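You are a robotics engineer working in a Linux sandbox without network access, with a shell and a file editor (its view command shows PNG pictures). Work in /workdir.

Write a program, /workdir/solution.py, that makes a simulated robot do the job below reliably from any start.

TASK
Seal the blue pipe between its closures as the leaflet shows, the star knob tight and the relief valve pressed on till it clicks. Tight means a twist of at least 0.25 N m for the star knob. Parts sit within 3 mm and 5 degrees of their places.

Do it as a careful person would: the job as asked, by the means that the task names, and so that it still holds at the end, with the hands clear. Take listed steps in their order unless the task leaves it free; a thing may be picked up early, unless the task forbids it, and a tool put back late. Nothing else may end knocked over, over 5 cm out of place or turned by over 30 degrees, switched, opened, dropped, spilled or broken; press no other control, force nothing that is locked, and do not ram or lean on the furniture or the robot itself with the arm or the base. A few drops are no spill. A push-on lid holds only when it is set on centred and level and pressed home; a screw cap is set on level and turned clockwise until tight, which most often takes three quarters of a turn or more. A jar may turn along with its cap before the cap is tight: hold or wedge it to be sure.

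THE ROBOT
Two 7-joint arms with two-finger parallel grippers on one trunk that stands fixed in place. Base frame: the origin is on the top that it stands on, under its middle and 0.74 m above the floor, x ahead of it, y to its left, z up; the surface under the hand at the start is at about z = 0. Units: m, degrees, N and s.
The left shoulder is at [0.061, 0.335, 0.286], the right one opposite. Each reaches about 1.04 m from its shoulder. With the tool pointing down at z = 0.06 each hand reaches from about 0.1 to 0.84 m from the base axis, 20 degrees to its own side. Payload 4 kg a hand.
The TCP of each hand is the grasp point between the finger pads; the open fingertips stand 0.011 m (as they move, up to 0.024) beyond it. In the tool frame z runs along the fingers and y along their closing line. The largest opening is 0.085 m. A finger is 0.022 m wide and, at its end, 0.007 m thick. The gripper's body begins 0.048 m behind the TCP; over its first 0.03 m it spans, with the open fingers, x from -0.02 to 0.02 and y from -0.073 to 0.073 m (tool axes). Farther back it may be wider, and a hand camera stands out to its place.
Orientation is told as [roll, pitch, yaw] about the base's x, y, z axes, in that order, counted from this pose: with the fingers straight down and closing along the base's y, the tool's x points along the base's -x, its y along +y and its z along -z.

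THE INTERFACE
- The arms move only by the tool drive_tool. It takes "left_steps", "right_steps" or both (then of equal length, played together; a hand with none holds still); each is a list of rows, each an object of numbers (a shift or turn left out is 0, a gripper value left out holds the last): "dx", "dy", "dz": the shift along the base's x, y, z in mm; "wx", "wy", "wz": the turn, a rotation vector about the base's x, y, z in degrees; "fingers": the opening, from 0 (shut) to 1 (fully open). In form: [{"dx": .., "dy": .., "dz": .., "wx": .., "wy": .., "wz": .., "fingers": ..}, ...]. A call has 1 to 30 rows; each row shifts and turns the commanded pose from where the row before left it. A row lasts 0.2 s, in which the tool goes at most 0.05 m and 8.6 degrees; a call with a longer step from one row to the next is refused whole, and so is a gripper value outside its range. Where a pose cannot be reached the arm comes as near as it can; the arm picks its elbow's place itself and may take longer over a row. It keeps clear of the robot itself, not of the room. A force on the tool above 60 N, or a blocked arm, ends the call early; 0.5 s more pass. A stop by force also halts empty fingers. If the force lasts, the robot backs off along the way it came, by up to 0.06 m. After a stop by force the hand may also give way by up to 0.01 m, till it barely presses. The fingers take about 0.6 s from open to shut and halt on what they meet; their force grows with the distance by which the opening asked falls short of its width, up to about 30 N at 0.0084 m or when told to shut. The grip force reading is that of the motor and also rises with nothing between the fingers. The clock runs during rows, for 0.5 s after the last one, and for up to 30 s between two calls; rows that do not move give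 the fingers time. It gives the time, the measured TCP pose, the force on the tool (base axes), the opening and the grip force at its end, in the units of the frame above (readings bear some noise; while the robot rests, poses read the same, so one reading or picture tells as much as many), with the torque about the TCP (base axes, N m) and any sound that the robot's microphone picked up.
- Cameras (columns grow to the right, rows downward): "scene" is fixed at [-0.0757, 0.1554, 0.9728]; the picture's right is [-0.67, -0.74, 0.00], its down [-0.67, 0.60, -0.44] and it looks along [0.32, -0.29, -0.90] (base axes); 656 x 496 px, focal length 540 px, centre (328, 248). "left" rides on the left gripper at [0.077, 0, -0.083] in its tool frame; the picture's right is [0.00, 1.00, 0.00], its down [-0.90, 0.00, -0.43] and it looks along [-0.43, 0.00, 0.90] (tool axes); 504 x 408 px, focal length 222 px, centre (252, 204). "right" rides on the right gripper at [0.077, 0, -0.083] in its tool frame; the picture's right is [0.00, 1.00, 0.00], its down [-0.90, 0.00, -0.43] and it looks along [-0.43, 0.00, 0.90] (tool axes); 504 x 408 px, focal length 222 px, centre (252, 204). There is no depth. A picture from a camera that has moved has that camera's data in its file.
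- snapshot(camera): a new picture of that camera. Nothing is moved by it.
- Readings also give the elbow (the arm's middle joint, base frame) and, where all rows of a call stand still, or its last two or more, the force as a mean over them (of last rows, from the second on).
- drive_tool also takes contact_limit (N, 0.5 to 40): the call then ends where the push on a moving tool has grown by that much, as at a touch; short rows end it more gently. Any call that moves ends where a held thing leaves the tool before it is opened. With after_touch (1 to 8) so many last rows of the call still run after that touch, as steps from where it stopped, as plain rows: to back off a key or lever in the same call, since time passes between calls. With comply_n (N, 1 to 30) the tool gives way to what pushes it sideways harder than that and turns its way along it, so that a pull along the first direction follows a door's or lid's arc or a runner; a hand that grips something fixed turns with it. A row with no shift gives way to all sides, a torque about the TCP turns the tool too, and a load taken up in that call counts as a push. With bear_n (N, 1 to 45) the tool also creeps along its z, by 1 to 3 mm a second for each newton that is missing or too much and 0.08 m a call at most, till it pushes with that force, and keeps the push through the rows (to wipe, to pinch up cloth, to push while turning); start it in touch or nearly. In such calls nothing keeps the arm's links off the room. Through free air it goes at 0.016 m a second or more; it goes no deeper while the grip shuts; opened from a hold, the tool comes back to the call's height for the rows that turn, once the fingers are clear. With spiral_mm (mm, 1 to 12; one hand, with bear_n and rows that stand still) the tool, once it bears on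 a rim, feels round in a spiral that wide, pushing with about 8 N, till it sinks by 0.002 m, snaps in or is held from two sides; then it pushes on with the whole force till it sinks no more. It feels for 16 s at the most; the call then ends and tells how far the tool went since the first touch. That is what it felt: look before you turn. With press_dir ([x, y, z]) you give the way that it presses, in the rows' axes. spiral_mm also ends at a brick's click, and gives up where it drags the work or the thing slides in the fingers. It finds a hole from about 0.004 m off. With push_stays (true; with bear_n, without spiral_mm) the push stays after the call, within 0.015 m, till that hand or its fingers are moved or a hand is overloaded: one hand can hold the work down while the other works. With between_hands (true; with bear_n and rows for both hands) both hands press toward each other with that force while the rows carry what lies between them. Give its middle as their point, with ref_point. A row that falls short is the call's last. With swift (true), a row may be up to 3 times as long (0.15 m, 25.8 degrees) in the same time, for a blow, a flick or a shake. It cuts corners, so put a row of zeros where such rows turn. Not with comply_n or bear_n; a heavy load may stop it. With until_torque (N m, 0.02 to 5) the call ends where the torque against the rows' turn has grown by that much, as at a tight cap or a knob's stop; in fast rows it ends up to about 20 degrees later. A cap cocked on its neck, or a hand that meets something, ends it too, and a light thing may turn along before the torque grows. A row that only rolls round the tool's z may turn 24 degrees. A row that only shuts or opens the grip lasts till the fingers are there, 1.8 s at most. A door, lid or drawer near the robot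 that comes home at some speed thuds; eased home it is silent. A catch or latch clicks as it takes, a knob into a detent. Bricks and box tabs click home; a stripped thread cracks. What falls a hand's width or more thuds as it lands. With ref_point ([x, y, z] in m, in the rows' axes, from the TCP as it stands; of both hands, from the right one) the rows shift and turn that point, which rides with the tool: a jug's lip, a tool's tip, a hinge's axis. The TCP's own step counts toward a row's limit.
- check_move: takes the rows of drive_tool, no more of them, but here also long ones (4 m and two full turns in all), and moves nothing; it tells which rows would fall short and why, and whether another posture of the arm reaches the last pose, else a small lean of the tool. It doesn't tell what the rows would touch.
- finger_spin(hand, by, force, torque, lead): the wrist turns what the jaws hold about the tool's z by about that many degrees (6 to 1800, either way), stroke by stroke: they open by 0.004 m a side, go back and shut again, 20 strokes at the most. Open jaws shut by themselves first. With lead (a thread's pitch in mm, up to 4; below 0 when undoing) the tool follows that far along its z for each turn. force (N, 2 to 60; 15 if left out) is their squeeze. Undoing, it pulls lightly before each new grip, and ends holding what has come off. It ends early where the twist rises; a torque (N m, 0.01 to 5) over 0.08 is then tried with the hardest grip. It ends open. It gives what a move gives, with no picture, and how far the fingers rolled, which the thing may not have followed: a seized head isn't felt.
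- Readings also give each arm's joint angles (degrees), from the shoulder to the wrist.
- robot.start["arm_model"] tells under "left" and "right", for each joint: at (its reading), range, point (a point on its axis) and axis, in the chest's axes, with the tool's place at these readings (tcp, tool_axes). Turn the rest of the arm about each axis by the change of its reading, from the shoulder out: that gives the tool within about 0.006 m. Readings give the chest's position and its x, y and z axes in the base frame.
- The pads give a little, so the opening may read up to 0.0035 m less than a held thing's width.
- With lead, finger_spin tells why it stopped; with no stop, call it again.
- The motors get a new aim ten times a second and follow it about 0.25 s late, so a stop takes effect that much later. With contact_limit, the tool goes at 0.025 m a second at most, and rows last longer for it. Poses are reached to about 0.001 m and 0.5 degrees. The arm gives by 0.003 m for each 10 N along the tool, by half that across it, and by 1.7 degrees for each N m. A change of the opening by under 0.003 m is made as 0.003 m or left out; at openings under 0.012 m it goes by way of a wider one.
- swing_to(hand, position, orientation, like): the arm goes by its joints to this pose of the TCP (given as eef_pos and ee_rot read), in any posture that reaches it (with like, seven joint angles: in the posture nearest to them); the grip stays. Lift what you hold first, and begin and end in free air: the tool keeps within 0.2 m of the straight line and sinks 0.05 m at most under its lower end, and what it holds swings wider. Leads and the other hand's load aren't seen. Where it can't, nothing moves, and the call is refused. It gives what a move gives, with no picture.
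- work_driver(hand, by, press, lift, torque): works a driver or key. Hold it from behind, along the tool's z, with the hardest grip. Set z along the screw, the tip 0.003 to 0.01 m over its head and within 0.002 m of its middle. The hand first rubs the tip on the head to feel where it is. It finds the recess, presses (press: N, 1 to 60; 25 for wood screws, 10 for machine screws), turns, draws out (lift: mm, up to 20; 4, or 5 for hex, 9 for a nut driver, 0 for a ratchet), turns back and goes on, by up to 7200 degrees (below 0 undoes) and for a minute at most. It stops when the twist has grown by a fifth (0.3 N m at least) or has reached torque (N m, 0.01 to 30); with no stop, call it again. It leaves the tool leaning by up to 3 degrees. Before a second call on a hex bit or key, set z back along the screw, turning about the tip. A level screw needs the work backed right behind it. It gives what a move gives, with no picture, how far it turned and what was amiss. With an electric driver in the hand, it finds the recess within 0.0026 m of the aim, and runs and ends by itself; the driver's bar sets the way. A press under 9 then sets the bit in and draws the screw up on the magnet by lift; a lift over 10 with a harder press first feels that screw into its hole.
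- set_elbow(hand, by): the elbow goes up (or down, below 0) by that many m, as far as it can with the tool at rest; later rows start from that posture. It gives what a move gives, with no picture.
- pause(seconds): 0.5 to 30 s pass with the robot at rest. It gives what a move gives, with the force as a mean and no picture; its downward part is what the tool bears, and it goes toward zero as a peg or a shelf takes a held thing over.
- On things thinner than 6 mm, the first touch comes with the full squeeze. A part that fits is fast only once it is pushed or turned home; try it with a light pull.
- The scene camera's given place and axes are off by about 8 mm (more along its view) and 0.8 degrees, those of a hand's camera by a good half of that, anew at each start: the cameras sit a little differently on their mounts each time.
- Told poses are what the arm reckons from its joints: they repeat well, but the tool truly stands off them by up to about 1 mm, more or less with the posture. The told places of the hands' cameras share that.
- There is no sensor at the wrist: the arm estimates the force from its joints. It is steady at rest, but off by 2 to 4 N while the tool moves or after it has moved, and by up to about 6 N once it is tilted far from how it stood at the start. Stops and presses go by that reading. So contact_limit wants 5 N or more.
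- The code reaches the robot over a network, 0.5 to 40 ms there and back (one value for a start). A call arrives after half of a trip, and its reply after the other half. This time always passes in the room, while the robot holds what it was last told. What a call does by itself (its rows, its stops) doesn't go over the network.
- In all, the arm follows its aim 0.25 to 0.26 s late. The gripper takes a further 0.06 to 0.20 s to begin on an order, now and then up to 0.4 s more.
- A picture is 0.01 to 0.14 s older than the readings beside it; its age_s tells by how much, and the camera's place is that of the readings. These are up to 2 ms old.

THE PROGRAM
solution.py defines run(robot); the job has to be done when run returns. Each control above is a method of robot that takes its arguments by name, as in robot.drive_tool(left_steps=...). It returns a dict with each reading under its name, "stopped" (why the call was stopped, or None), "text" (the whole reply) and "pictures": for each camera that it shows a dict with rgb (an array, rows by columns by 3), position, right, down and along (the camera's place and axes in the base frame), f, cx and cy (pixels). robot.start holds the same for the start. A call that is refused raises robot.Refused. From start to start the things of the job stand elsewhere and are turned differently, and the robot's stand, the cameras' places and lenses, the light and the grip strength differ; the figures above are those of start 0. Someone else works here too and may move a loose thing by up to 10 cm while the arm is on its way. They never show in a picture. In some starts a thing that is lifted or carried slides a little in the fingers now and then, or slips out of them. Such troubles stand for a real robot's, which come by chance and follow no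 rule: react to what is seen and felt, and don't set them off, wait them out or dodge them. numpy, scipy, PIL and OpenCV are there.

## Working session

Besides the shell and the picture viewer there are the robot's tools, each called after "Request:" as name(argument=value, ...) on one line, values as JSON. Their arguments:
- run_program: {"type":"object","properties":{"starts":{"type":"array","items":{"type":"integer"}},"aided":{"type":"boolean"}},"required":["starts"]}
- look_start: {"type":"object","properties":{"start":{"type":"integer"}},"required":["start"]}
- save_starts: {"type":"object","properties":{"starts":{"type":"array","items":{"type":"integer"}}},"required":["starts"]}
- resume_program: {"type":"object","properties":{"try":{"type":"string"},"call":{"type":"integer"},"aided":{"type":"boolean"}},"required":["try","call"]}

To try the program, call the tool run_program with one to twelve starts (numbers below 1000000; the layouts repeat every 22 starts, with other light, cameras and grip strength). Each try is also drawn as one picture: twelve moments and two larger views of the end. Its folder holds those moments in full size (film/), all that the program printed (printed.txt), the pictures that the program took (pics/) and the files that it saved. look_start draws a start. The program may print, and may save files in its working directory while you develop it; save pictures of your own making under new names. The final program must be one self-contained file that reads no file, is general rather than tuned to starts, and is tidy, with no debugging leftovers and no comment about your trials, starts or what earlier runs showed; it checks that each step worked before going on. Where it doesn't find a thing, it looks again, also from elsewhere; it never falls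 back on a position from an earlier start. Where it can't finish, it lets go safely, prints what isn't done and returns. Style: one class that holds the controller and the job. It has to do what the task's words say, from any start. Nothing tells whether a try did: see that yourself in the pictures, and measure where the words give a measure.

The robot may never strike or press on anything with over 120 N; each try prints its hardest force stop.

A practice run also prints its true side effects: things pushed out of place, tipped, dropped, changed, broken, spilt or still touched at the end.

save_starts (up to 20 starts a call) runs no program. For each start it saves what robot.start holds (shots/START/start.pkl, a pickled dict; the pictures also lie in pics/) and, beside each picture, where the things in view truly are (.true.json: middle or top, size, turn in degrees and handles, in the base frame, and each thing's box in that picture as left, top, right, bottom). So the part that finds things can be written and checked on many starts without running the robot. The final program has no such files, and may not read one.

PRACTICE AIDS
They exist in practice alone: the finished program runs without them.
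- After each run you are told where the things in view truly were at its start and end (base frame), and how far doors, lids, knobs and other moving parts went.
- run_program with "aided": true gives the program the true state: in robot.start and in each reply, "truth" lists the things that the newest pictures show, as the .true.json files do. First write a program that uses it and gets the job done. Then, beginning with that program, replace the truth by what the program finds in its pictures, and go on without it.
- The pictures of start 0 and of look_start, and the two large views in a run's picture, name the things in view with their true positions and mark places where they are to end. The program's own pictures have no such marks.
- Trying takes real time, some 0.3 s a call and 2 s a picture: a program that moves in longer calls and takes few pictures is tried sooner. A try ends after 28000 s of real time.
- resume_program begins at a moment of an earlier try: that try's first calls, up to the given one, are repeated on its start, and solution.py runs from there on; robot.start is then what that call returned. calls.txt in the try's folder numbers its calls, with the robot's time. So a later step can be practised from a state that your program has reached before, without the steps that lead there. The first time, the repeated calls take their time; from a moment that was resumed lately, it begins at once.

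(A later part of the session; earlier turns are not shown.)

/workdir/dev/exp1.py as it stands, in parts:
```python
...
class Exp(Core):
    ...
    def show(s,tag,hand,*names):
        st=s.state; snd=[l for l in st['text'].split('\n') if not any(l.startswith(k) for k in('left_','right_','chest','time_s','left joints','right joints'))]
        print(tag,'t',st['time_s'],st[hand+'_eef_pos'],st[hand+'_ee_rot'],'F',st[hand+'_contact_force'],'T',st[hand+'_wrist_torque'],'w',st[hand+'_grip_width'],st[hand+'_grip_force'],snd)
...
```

```bash
cd /workdir; cat > dev/show.sh <<'E'
#!/bin/bash
# show.sh run from-time to-time [width]
r=$(ls -d /workdir/runs/*${1}* | tail -1); echo $r
grep -v '^         [* ]*[a-z]\|joints \[' $r/printed.txt | sed "s/'//g; s/stopped in row \([0-9]*\) ([a-z ]*): the force on the tool changed by as much as was asked; the commanded pose now lies on the row.*got/TOUCH \1/; s/  */ /g" | awk -v a="${2:-0}" -v b="${3:-1e9}" '$1+0>0{t=$1+0} t>=a&&t<=b' | cut -c1-${4:-230}
E
dev/show.sh 019_start3 20 160
```

```text
/workdir/runs/019_start3
 22.1 l swing_to dev3 -> [ 149.7 -234.2 269. ] [0.2, -37.7, -165.4] F [0.1, -0.2, -0.5] w 85.2 0.0 
 LOOK 2 left 0.5s noplate [(0.0, 0.0)]
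 24.0 l drive 4x{dx: -0.14, dy: 0.12, dz: -23.87, wx: 0.02, wy: 0.08, wz: 0.07} -> [ 149. -234.3 173.2] [-0.2, -38.3, -164.5] F [-1.2, -0.2, -0.2] w 85.2 0.0 
 LOOK 3 left 0.4s noplate [(0.0, 0.0)]
 25.5 l drive 1x{fingers: 0.58} -> [ 149. -234.2 173. ] [-0.2, -38.2, -164.5] F [-1.3, 0.0, -1.0] w 49.2 0.1 
 26.6 l drive 3x{dx: -0.03, dy: -0.01, dz: -26.49, wx: -0.03, wy: -0.08, wz: -0.13} -> [ 148.9 -234.2 93.3] [-0.2, -38.2, -165.0] F [-0.9, 0.6, 1.1] w 49.2 0.0 
 LOOK 4 left 0.3s noplate [(0.83, 0.06)]
 29.9 l drive 2x{dx: -0.42, dy: -0.01, dz: -29.88, wx: -0.05, wy: -0.12, wz: 0.06} {contact_limit: 12} -> [ 148.4 -234.1 33. ] [-0.2, -38.1, -164.9] F [-0.2, 0.1, 0.1] w 49.2 0.2 
 LOOK 5 left 0.2s noplate [(0.55, 0.07)]
 30.8 l drive 1x{dx: 0.75, dy: 0.2, dz: 0.53, wx: -0.13, wy: -0.14, wz: 0.02} -> [ 149.7 -234. 34.8] [0.5, -37.6, -165.4] F [-0.7, -0.3, 0.2] w 49.2 0.1 
 31.5 l drive 1x{dx: -0.55, dy: 0.1, dz: -1.27, wx: 0.28, wy: 0.49, wz: 0.09} -> [ 148.4 -233.9 32.2] [-0.2, -38.1, -164.9] F [0.3, 0.6, -1.0] w 49.2 0.0 
 32.2 l drive 1x{dx: 0.75, dz: 1.33, wx: -0.13, wy: -0.14, wz: 0.02} -> [ 149.7 -233.4 34.1] [-0.1, -38.1, -165.0] F [0.8, 0.9, -1.8] w 49.2 0.2 
 33.3 l drive 1x{fingers: 0.29} -> [ 149.5 -234.3 35. ] [0.0, -38.1, -165.0] F [-1.3, 0.5, -0.5] w 24.0 7.6 
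 36.4 l drive 13x{dz: 18.98} -> [ 149.1 -234. 281.3] [0.1, -37.9, -165.0] F [1.5, -0.2, 1.1] w 24.0 8.2 
 LOOK 6 left 0.3s noplate [(0.0, 0.0), (0.38, 0.3)] | HELD q[0.77, 0.77, 0.76, 0.78] s0.86 d[-0.7 0.5 0.8] r[ 0. 0.9 -0. ] e[-0.6 0.1 0.1] now e[0.3 0.9 0.3]
 38.2 l swing_to dev1 -> [ 234.9 -307.8 271.1] [1.9, -39.9, -140.8] F [-0.2, 0.7, -0.7] w 24.0 7.8 
 39.9 l swing_to dev2 -> [ 278.5 -345.8 270.4] [0.2, -38.1, -119.9] F [-1.5, 3.4, -1.7] w 24.0 8.1 
 LOOK 7 left 0.3s plate q0.82 s0.51 u2.6 [ 270. -331.3] yaw101.1 e[ 0. -0.3 -0.5] | HELD q[0.52, 0.52, 0.54, 0.21] s0.90 d[0.7 0.6 0.6] r[-0. -3.6 0. ] e[ 0.1 0.9 -0.5] ADOPT now e[ 0.1 0.9 -0.5]
 41.0 l drive 1x{dx: -1.64, dy: -1.4, dz: 0.46, wx: 3.29, wy: -1.68} -> [ 278.5 -346.9 270.1] [-0.2, -34.5, -119.7] F [-2.4, 0.3, -1.4] w 24.0 8.2 
 41.6 l drive 1x{dx: -1.64, dy: -0.3, dz: 0.76, wx: 0.01, wy: -0.17, wz: 0.03} -> [ 275.5 -347.7 271.3] [0.0, -34.2, -120.0] F [0.7, 0.0, 0.7] w 24.0 8.7 
 42.4 l drive 1x{dx: 1.36, dy: 0.5, dz: -0.44, wx: -0.17, wy: 0.12, wz: 0.22} -> [ 276.7 -347.4 271.3] [0.0, -34.3, -120.0] F [1.5, -0.7, -0.6] w 24.0 8.8 
 43.3 l drive 2x{dx: 0.09, dy: 0.09, dz: -19.96, wx: -0.04, wy: 0.03} -> [ 277.9 -347.3 231.1] [0.0, -34.4, -120.0] F [-1.4, 1.1, -0.9] w 24.0 7.9 
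 44.0 l drive 1x{dx: -1.02, dy: 0.09, dz: 0.29, wy: 0.02} -> [ 276.5 -347.4 231.2] [0.0, -34.3, -120.0] F [0.1, -0.7, -1.0] w 24.0 8.1 
 LOOK 8 left 0.2s plate q0.77 s0.56 u2.1 [ 269.8 -331.1] yaw101.4 e[-0.2 -0.1 -0.5] | HELD q[0.77, 0.77, 0.77, 0.76] s0.88 d[-1.8 -0.2 0.8] r[-0.1 3.3 0. ] e[-1.2 -0.6 -0.9] ADOPT now e[-1.2 -0.6 -0.9]
 45.7 l drive 1x{dx: 2.26, dy: 3.31, dz: -0.53, wx: -2.91, wy: 1.79} -> [ 278.8 -343.9 229.6] [-0.3, -37.8, -119.4] F [-0.3, 1.8, -0.1] w 24.0 8.5 
 47.1 l drive 1x{dx: -0.04, dy: -0.19, dz: 1.07, wx: 0.01, wy: -0.17, wz: -0.42} -> [ 278.5 -343.7 232.4] [-0.3, -37.8, -119.9] F [-1.9, 1.7, -1.4] w 24.0 8.2 
 47.8 l drive 1x{dx: 0.26, dy: -0.39, dz: -1.73, wy: -0.17, wz: 0.08} -> [ 278.7 -344.7 230. ] [-0.3, -37.8, -119.9] F [-1.0, 0.6, -1.0] w 24.0 8.5 
the seal slipped out of the hand
 50.5 l drive 1x{fingers: 0.51} -> [ 278.7 -344.4 193.2] [-0.1, -37.6, -119.9] F [-0.7, -0.7, 0.2] w 43.7 0.1 
 LOOK 9 left 0.2s plate q0.67 s0.63 u1.7 [ 269.9 -331.5] yaw101.6 e[-0.1 -0.5 -0.5]
 SEAT lower seal foot 17.7 (rest 20.0, home 20.0) q0.52 s0.93
 52.1 l drive 4x{dz: 16.31} -> [ 278.7 -344.2 258.4] [-0.1, -37.5, -120.0] F [0.1, 1.3, -0.9] w 43.7 0.1 
STEP filler core 52.1
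 PLAN filler core [ 177.7 -117.8 65. ] left cost 1.43 pick 0.07 drop 0.31 tilt 30 slant 30 [ 54.6 34.4 0. 103.5 -39. 52.4 122.5]
 56.2 r swing_to dev1 -> [ 344.1 -404.7 776.9] [-43.3, -33.7, 44.7] F [0.6, -1.9, -1.8] w 85.2 0.0 
 57.3 l drive 1x{fingers: 1.0} -> [ 278.5 -344.4 258.2] [-0.1, -37.6, -120.0] F [0.0, 1.8, 0.0] w 85.2 0.1 
 60.8 l swing_to dev0 -> [ 254.3 -288.2 278. ] [25.2, -21.6, -178.8] F [-0.6, 1.6, 0.1] w 85.2 0.0 
 64.2 l swing_to dev1 -> [ 232.7 -230.7 303.3] [29.5, 0.7, 133.7] F [-1.1, 0.8, -1.2] w 85.2 0.0 
 67.6 l swing_to dev2 -> [ 210.1 -171.4 333.2] [21.1, 19.9, 85.2] F [-1.0, -2.7, -1.2] w 85.2 0.1 
 71.0 l swing_to dev3 -> [ 184.4 -113.3 367.4] [-0.1, 30.0, 29.9] F [-0.6, 0.7, -2.0] w 85.2 0.1 
 LOOK 10 left 0.6s plate q0.86 s0.95 u2.5 [ 270.2 -330.4] yaw101.8 e[ 0.2 0.6 -0.5]
 72.9 l drive 4x{dx: -0.7, dy: 0.15, dz: -23.8, wx: 0.02, wy: 0.01, wz: 0.01} -> [ 181.6 -113.2 272.5] [0.1, 30.1, 30.0] F [0.3, -0.7, -1.1] w 85.2 0.1 
 LOOK 11 left 0.5s plate q0.80 s0.82 u2.6 [ 270.8 -331.2] yaw101.8 e[ 0.8 -0.2 -0.5]
 74.5 l drive 1x{fingers: 0.46} -> [ 181.5 -113.2 272.2] [0.0, 30.0, 30.0] F [0.6, -0.6, -0.6] w 39.1 0.0 
 75.6 l drive 3x{dx: 0.01, dy: 0.06, dz: -26.67} -> [ 181.5 -113.7 192. ] [0.1, 30.1, 30.0] F [-1.5, 0.8, -0.3] w 39.1 0.1 
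 LOOK 12 left 0.2s plate q0.81 s0.64 u3.0 [ 271.2 -330.9] yaw101.9 e[ 1.2 0.1 -0.5]
 78.7 l drive 2x{dx: 0.01, dy: 0.37, dz: -29.91, wx: -0.01, wy: -0.06, wz: 0.03} {contact_limit: 12} -> [ 181.7 -112. 132.1] [0.1, 30.0, 30.0] F [0.5, -0.3, -0.2] w 39.1 0.1 
 LOOK 13 left 0.2s plate q0.82 s0.39 u4.9 [ 270.8 -330.5] yaw102.0 e[ 0.8 0.5 -0.5]
 80.0 l drive 1x{fingers: 0.0} -> [ 181.7 -112.1 132.4] [0.1, 30.0, 30.0] F [0.5, -0.3, 0.3] w 20.8 36.9 
Setback: the filler core slipped out of the hand
 82.4 l drive 1x{fingers: 0.65} -> [ 182.2 -112.6 205.4] [-0.1, 29.9, 30.0] F [0.4, 1.0, -0.2] w 55.2 0.1 
 83.5 l drive 3x{dz: 17.02} -> [ 182.6 -112.8 256.4] [-0.1, 29.8, 30.0] F [-0.7, -0.8, -0.8] w 55.2 0.1 
 84.2 r drive 1x{fingers: 1.0} -> [ 344.3 -404.7 776.7] [-43.2, -33.7, 44.7] F [0.9, -1.9, -1.9] w 85.2 0.1 
 LOOK 14 scene 0.6s noplate [(0.25, 0.94), (0.22, 0.89)]
STEP filler core 84.2
 86.6 l swing_to dev3 -> [195.5 -96.3 353.1] [-0.2, 29.9, 47.4] F [-1.4, -0.1, -3.3] w 55.2 0.0 
 LOOK 15 left 0.3s plate q0.82 s0.98 u2.4 [ 270. -330.4] yaw101.8 e[-0. 0.6 -0.5]
 PLAN filler core [ 174.6 -117.4 65. ] left cost 1.21 pick 0.06 drop 0.31 tilt 30 slant 30 [ 55.2 30.3 0. 112.1 -47. 42.3 116.8]
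 90.2 l drive 1x{fingers: 1.0} -> [195.7 -96.2 353. ] [-0.1, 29.9, 47.7] F [1.3, -0.8, -2.4] w 85.2 0.1 
 91.2 l swing_to dev4 -> [ 180. -111.6 366.9] [-0.1, 29.9, 45.1] F [-0.5, 1.6, -1.4] w 85.2 0.1 
 LOOK 16 left 0.5s plate q0.84 s0.98 u2.4 [ 269.9 -330.4] yaw101.9 e[-0.1 0.6 -0.5]
 93.0 l drive 4x{dx: 0.02, dy: 0.01, dz: -23.68, wy: 0.03, wz: -0.04} -> [ 180.4 -110.9 272. ] [0.2, 30.0, 45.1] F [-0.4, -0.5, 0.6] w 85.2 0.1 
 LOOK 17 left 0.5s plate q0.79 s0.93 u2.2 [ 271.1 -331.1] yaw101.8 e[ 1.1 -0.1 -0.5]
 94.7 l drive 1x{fingers: 0.46} -> [ 180.5 -111.1 272.6] [0.1, 29.9, 45.1] F [-0.5, -0.1, 0.5] w 39.1 0.0 
 95.8 l drive 3x{dx: 0.01, dy: -0.23, dz: -26.81, wx: -0.04, wz: -0.02} -> [ 180.4 -112.4 191.6] [0.0, 30.2, 44.9] F [1.5, 0.0, -1.4] w 39.1 0.0 
 LOOK 18 left 0.2s plate q0.80 s0.72 u2.7 [ 271.3 -331.9] yaw101.8 e[ 1.3 -0.9 -0.5]
 98.9 l drive 2x{dy: 0.23, dz: -29.71, wx: 0.07, wy: -0.07, wz: 0.05} {contact_limit: 12} -> [ 180.1 -112.3 132.4] [-0.1, 30.2, 44.8] F [-0.7, -1.8, -1.8] w 39.1 0.1 
 LOOK 19 left 0.1s plate q0.78 s0.44 u4.2 [ 271.1 -330.5] yaw101.9 e[ 1.1 0.5 -0.5]
 99.7 l drive 1x{dx: 0.39, dy: 0.76, dz: -0.22, wx: 0.2, wy: -0.08, wz: 0.15} -> [ 180.9 -111.4 132.7] [0.1, 29.8, 45.0] F [-0.2, -0.3, -0.6] w 39.1 0.1 
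 100.8 l drive 1x{fingers: 0.0} -> [ 180.9 -111.3 132.5] [0.0, 29.8, 45.0] F [0.0, -0.3, -0.5] w 20.4 36.0 
 103.7 l drive 12x{dz: 19.37} -> [ 180.4 -111.2 366.1] [0.0, 29.8, 44.9] F [0.3, -1.7, -1.7] w 20.4 37.2 
 LOOK 20 left 0.3s plate q0.82 s0.98 u2.4 [ 269.5 -331. ] yaw101.8 e[-0.5 0. -0.5] | HELD q[0.69, 0.68, 0.67, 0.64] s0.72 d[0.2 0.1 0.1] r[-0.1 0.3 -0.1] e[ 0.2 -0.2 -0.4] now e[ 0.5 -0.1 -0.4]
 106.9 l swing_to dev1 -> [ 276.8 -344.5 359.9] [-0.3, 30.2, 74.8] F [0.4, -0.4, -1.1] w 20.4 36.7 
 LOOK 21 left 0.3s plate q0.89 s0.50 u3.8 [ 269.8 -330.9] yaw101.6 e[-0.2 0.1 -0.5] | HELD q[0.7, 0.7, 0.67, 0.62] s0.72 d[0. 0. 0.5] r[-0. 0.5 -0. ] e[-0.3 -0.4 -0.9] now e[-0.2 -0.1 -0.5]
 108.1 l drive 2x{dx: -0.12, dy: -0.1, dz: -20.21, wx: 0.13, wy: 0.1} -> [ 276.3 -345. 319.6] [0.6, 29.9, 75.1] F [0.8, 1.9, -1.0] w 20.4 36.5 
 LOOK 22 left 0.3s plate q0.86 s0.51 u3.4 [ 269.2 -330.8] yaw101.7 e[-0.8 0.2 -0.5] | HELD q[0.65, 0.65, 0.62, 0.61] s0.72 d[ 0.3 0. -0. ] r[-0.1 0.3 -0. ] e[-0.6 -0.3 0.3] now e[-0.5 -0.1 0.1]
 115.2 l drive 30x{dx: 0.01, dy: 0.01, dz: -5.17, wx: -0.01, wy: -0.02} {contact_limit: 8} -> [ 276.5 -344.5 162.8] [-0.3, 29.8, 74.7] F [1.5, 0.0, 0.5] w 20.4 36.8 
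 foot 38.3 (rest 20.0)
 LOOK 23 left 0.3s plate q0.85 s0.53 u2.1 [ 270. -330.6] yaw101.9 e[-0. 0.4 -0.5] | HELD q[0.51, 0.55, 0.44, 0.45] s0.71 d[ 0.3 0.1 -0.2] r[ 0.1 -0.2 0. ] e[-0.6 0.2 -0.4] now e[-0.4 0.3 -0.7]
 116.2 l drive 1x{dx: 0.26, dy: 0.73, dz: -0.03, wx: -0.12, wy: 0.3} -> [ 276.7 -344.8 163.5] [-0.4, 29.8, 74.7] F [1.5, 0.0, 0.5] w 20.4 37.1 
 116.9 l drive 1x{dx: 0.06, dy: 1.03, dz: -0.73, wx: -0.1, wy: 0.39, wz: -0.05} -> [ 276.5 -344.1 163.5] [0.1, 30.1, 74.9] F [0.0, -0.7, -2.3] w 20.4 36.5 
 118.1 l drive 5x{dx: 0.05, dy: 0.07, dz: -4.61, wx: 0.01, wy: -0.02} {contact_limit: 10} -> [ 276.2 -343.8 161.9] [0.0, 30.3, 74.9] F [1.2, 1.2, -1.2] w 20.4 36.8 ["TOUCH 3"]
 foot 37.5 (rest 20.0)
 119.2 l drive 3x{dz: 4.0} -> [ 276.9 -343.5 173.4] [0.1, 30.1, 74.9] F [-1.6, 0.2, -1.0] w 20.4 36.9 
 LOOK 24 left 0.3s plate q0.87 s0.50 u2.3 [ 269.8 -330.8] yaw101.9 e[-0.2 0.2 -0.5] | HELD q[0.76, 0.75, 0.71, 0.74] s0.69 d[ 0.1 0. -0.2] r[ 0. -0.2 0. ] e[-0.5 0.1 0.2] now e[-0.5 0.1 -0.1]
 121.1 l drive 7x{dx: -0.04, dy: -0.07, dz: -4.7, wx: 0.01, wy: -0.02} {contact_limit: 10} -> [ 276.7 -343.8 161.8] [0.0, 30.3, 74.9] F [1.6, -0.4, 1.7] w 20.4 37.0 ["TOUCH 6"]
 foot 37.4 (rest 20.0)
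 122.2 l drive 3x{dz: 4.0} -> [ 276.6 -343.9 173.3] [0.1, 30.2, 74.9] F [-0.4, -0.6, -3.2] w 20.4 36.6 
 LOOK 25 left 0.3s plate q0.87 s0.50 u2.3 [ 269.8 -330.8] yaw101.9 e[-0.2 0.2 -0.5] | HELD q[0.73, 0.73, 0.65, 0.73] s0.69 d[ 0.1 0.1 -0.5] r[-0.1 -0.4 -0. ] e[ 0.1 -0.3 0.3] now e[ 0.2 -0.4 -0.1]
 123.4 l drive 1x{dx: 1.67, dy: -0.07, dz: 0.03, wx: 0.17, wy: -0.14} -> [ 277.9 -343.8 173.6] [0.2, 30.2, 74.9] F [-2.2, -1.0, -2.9] w 20.4 37.2 
 125.0 l drive 7x{dx: 0.05, dy: -0.02, dz: -4.73, wx: 0.02, wy: -0.03} {contact_limit: 10} -> [ 277.8 -344.1 161.4] [0.2, 30.3, 75.0] F [-1.8, 0.0, 0.8] w 20.4 35.9 ["TOUCH 5"]
 foot 37.0 (rest 20.0)
 126.1 l drive 3x{dz: 4.0} -> [ 278.1 -344.1 173.7] [0.1, 30.2, 74.8] F [-2.1, 1.9, -4.0] w 20.4 36.9 
 LOOK 26 left 0.3s plate q0.87 s0.50 u2.3 [ 270.2 -330.8] yaw101.8 e[ 0.2 0.2 -0.5] | HELD q[0.72, 0.73, 0.67, 0.71] s0.69 d[ 0.1 0.1 -0.5] r[-0. -0.5 -0. ] e[ 0.6 -0.4 -0.3] now e[ 0.7 -0.6 -0.7]
 127.2 l drive 1x{dx: -2.81, dy: 0.07, dz: 0.03, wx: 0.17, wy: -0.14} -> [ 276.3 -344. 174. ] [-0.3, 29.8, 74.7] F [-0.8, -0.4, -2.0] w 20.4 36.3 
 128.0 l drive 1x{dx: -1.01, dy: -0.03, dz: -0.27, wx: -0.12, wy: 0.3, wz: -0.1} -> [ 276.3 -343.9 174. ] [-0.3, 29.8, 74.7] F [0.3, -0.7, -1.7] w 20.4 36.4 
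 128.7 l drive 1x{dx: -1.01, dy: -0.13, dz: -0.27, wx: -0.12, wy: 0.3, wz: -0.1} -> [ 276.3 -343.6 173.3] [-0.1, 30.1, 75.0] F [2.5, -1.5, -0.6] w 20.4 37.1 
 130.4 l drive 7x{dx: -0.15, dy: -0.06, dz: -4.69, wx: 0.02, wy: 0.01} {contact_limit: 10} -> [ 276.5 -343.9 161.2] [-0.3, 30.1, 74.9] F [2.2, 0.4, 0.8] w 20.4 37.3 ["TOUCH 6"]
 foot 36.7 (rest 20.0)
 131.5 l drive 3x{dz: 4.0} -> [ 276.4 -344. 171.5] [0.0, 30.0, 74.8] F [4.4, -3.6, -2.9] w 20.4 36.6 
 LOOK 27 left 0.3s plate q0.84 s0.50 u2.3 [ 270.1 -330.8] yaw101.8 e[ 0.1 0.2 -0.5] | HELD q[0.67, 0.69, 0.61, 0.67] s0.69 d[ 0.1 0. -0.2] r[ 0. -0.2 0. ] e[ 0.1 -0.3 -0.7] now e[ 0.1 -0.3 -1. ]
 132.5 l drive 1x{dx: 1.33, dy: 1.47} -> [ 276.6 -343.6 172.7] [0.1, 30.1, 74.8] F [3.7, -4.9, -4.1] w 20.4 36.1 
 133.2 l drive 1x{dx: 1.13, dy: 1.07, dz: -1.2, wx: 0.07, wy: -0.11, wz: 0.05} -> [ 276.6 -343.6 172.8] [0.0, 30.1, 74.8] F [2.7, -4.7, -2.7] w 20.4 36.8 
 133.9 l drive 1x{dx: 1.13, dy: 1.07, dz: -1.3, wx: 0.1, wy: -0.03} -> [ 276.8 -343.5 172.6] [0.1, 30.1, 74.8] F [1.8, -6.5, -0.7] w 20.4 36.6 
 135.5 l drive 7x{dx: 0.13, dy: 0.14, dz: -4.59, wx: 0.01, wy: -0.02} {contact_limit: 10} -> [ 276.6 -343.4 161.6] [0.0, 30.4, 74.7] F [1.4, 0.0, 1.2] w 20.4 37.0 ["TOUCH 6"]
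 foot 37.2 (rest 20.0)
 136.6 l drive 3x{dz: 4.0} -> [ 276.6 -343.5 173.2] [0.0, 30.4, 74.6] F [1.5, -0.4, 0.2] w 20.4 36.6 
 LOOK 28 left 0.3s plate q0.87 s0.50 u2.3 [ 270. -330.8] yaw101.8 e[-0. 0.2 -0.5] | HELD q[0.76, 0.74, 0.68, 0.76] s0.69 d[-0. -0. -0.4] r[-0. -0.4 -0. ] e[ 0.2 -0.1 0.1] now e[ 0.2 -0.3 -0.2]
 137.7 l drive 1x{dx: -0.69, dy: -1.94, dz: 0.06, wx: 0.39, wy: -0.11} -> [ 276.7 -344.9 173. ] [0.3, 29.9, 74.8] F [-0.7, 0.4, -0.2] w 20.4 37.1 
 138.6 l drive 1x{dx: -0.79, dy: -0.54, dz: 0.26, wx: -0.17, wy: -0.22, wz: -0.05} -> [ 276.6 -344.9 173.1] [-0.1, 29.7, 74.7] F [2.4, 2.9, -1.6] w 20.4 37.0 
 139.2 l drive 1x{dx: -0.69, dy: -0.54, dz: 0.16, wx: -0.27, wy: 0.16, wz: -0.15} -> [ 276.6 -344.8 173.1] [0.0, 30.2, 74.4] F [3.2, 4.3, -2.3] w 20.4 36.9 
 140.9 l drive 7x{dx: -0.09, dy: -0.09, dz: -4.66, wx: 0.03, wy: -0.01} {contact_limit: 10} -> [ 276.5 -344.6 161.5] [0.0, 30.1, 74.3] F [0.4, 3.9, -0.5] w 20.4 36.6 ["TOUCH 6"]
 foot 37.0 (rest 20.0)
 142.0 l drive 3x{dz: 4.0} -> [ 276.6 -344.8 171.3] [0.0, 30.0, 74.5] F [1.1, 3.7, -5.0] w 20.4 36.8 
 LOOK 29 left 0.3s plate q0.85 s0.49 u2.3 [ 270.3 -330.9] yaw101.9 e[ 0.3 0.1 -0.5] | HELD q[0.6, 0.61, 0.55, 0.59] s0.69 d[-0. 0. -0.4] r[ 0. -0.4 0. ] e[0.3 0.1 0.2] now e[ 0.3 -0.1 -0.2]
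 143.0 l drive 1x{dx: -0.36, dy: 2.18} -> [ 276.3 -344.4 172.8] [-0.2, 30.1, 74.6] F [3.0, -1.3, -3.2] w 20.4 36.2 
 143.7 l drive 1x{dx: -0.06, dy: 1.78, dz: -1.5, wx: 0.14, wy: 0.14, wz: -0.2} -> [ 276.3 -344.2 172.7] [-0.4, 30.3, 74.5] F [3.0, -2.3, -1.7] w 20.4 36.7 
 144.5 l drive 1x{dx: -0.06, dy: 1.58, dz: -1.4, wx: 0.38, wy: 0.25, wz: -0.2} -> [ 276.5 -343.9 172.6] [0.0, 30.0, 74.1] F [2.7, -3.5, -2.2] w 20.4 36.8 
 146.1 l drive 7x{dx: -0.03, dy: 0.18, dz: -4.59} {contact_limit: 10} -> [ 276.5 -344.1 161.5] [-0.1, 30.1, 74.0] F [1.5, 0.1, 0.1] w 20.4 36.6 ["TOUCH 5"]
 foot 37.0 (rest 20.0)
 147.2 l drive 3x{dz: 4.0} -> [ 276.5 -344. 173.1] [-0.1, 30.1, 74.0] F [1.8, 0.2, -4.0] w 20.4 37.0 
 LOOK 30 left 0.3s plate q0.87 s0.50 u2.3 [ 269.9 -330.8] yaw101.8 e[-0.1 0.2 -0.5] | HELD q[0.67, 0.65, 0.59, 0.65] s0.69 d[-0. 0. -0.3] r[-0. -0.3 -0. ] e[ 0.2 -0.3 -0.1] now e[ 0.2 -0.4 -0.4]
 148.2 l drive 1x{dx: 1.16, dy: -1.48, dz: 0.02, wx: 0.12, wy: 0.06} -> [ 277.5 -344.7 173.2] [-0.1, 30.1, 74.0] F [-1.1, 0.1, -3.5] w 20.4 36.4 
 149.6 l drive 7x{dx: 0.02, dy: -0.11, dz: -4.68, wx: 0.02, wy: 0.01} {contact_limit: 10} -> [ 277.6 -344.7 161.2] [-0.1, 30.0, 74.0] F [-1.5, 2.1, 0.8] w 20.4 36.5 ["TOUCH 5"]
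 foot 36.7 (rest 20.0)
 150.7 l drive 3x{dz: 4.0} -> [ 277.3 -344.8 172.1] [0.1, 29.7, 74.0] F [0.2, 4.2, -3.4] w 20.4 36.8 
Setback: the filler core does not go into its place
 153.2 l drive 10x{dz: 19.28} -> [ 277.4 -345.3 366.4] [0.0, 29.9, 74.0] F [1.4, -1.6, -1.3] w 20.4 36.9 
 153.9 r drive 1x{fingers: 1.0} -> [ 344.3 -404.7 776.7] [-43.2, -33.7, 44.7] F [0.8, -1.8, -1.9] w 85.2 0.1 
 LOOK 31 scene 0.6s noplate [(0.22, 0.94), (0.21, 0.9)]
STEP filler core 153.9
 155.6 l swing_to dev0 -> [ 277. -344.3 360.3] [0.1, 30.0, 75.1] F [0.2, -0.5, -1.7] w 20.4 37.3 
 LOOK 32 left 0.2s plate q0.88 s0.50 u3.8 [ 269.9 -330.3] yaw101.6 e[-0.1 0.7 -0.5] | HELD q[0.66, 0.68, 0.65, 0.61] s0.69 d[-0.2 0.1 -0. ] r[-0. -0.1 -0. ] e[-0.3 -0.4 -0.3] now e[-0.3 -0.6 -0.2]
 156.5 l drive 1x{dx: 0.51, dy: -1.14, wx: -0.02, wy: -0.08} -> [ 277.3 -345.2 359.5] [0.1, 29.9, 75.0] F [-0.2, 0.7, -2.6] w 20.4 37.0 
 157.2 l drive 1x{dx: 0.21, dy: -0.24, dz: 0.8, wx: -0.12, wy: -0.06, wz: 0.1} -> [ 277.4 -344.9 360.5] [0.1, 30.0, 75.0] F [-0.6, 0.2, -2.6] w 20.4 37.0 
 158.1 l drive 2x{dx: 0.06, dy: -0.27, dz: -20.51, wx: -0.01, wy: -0.04} -> [ 277.6 -345.4 320.1] [-0.2, 30.4, 74.9] F [-3.4, 0.9, -0.8] w 20.4 36.9 
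 158.8 l drive 1x{dx: -0.07, dy: -0.04, dz: -0.63, wx: 0.43, wy: 0.06, wz: -0.05} -> [ 277.3 -345.3 318.7] [0.2, 29.8, 75.1] F [-0.7, -0.7, -2.3] w 20.4 36.5 
 159.5 l drive 1x{dx: 0.23, dy: -0.14, dz: 0.77, wx: -0.24, wy: -0.12, wz: -0.05} -> [ 277.7 -346.4 319.5] [0.1, 29.8, 75.1] F [0.3, 0.5, -2.5] w 20.4 36.9 
 LOOK 33 left 0.3s plate q0.89 s0.48 u3.6 [ 269.5 -330.9] yaw101.9 e[-0.5 0.1 -0.5] | HELD q[0.67, 0.66, 0.65, 0.64] s0.69 d[-0.2 0. -0.2] r[-0. -0.1 -0. ] e[-0.5 -0.2 0.1] now e[-0.6 -0.5 0. ]
```

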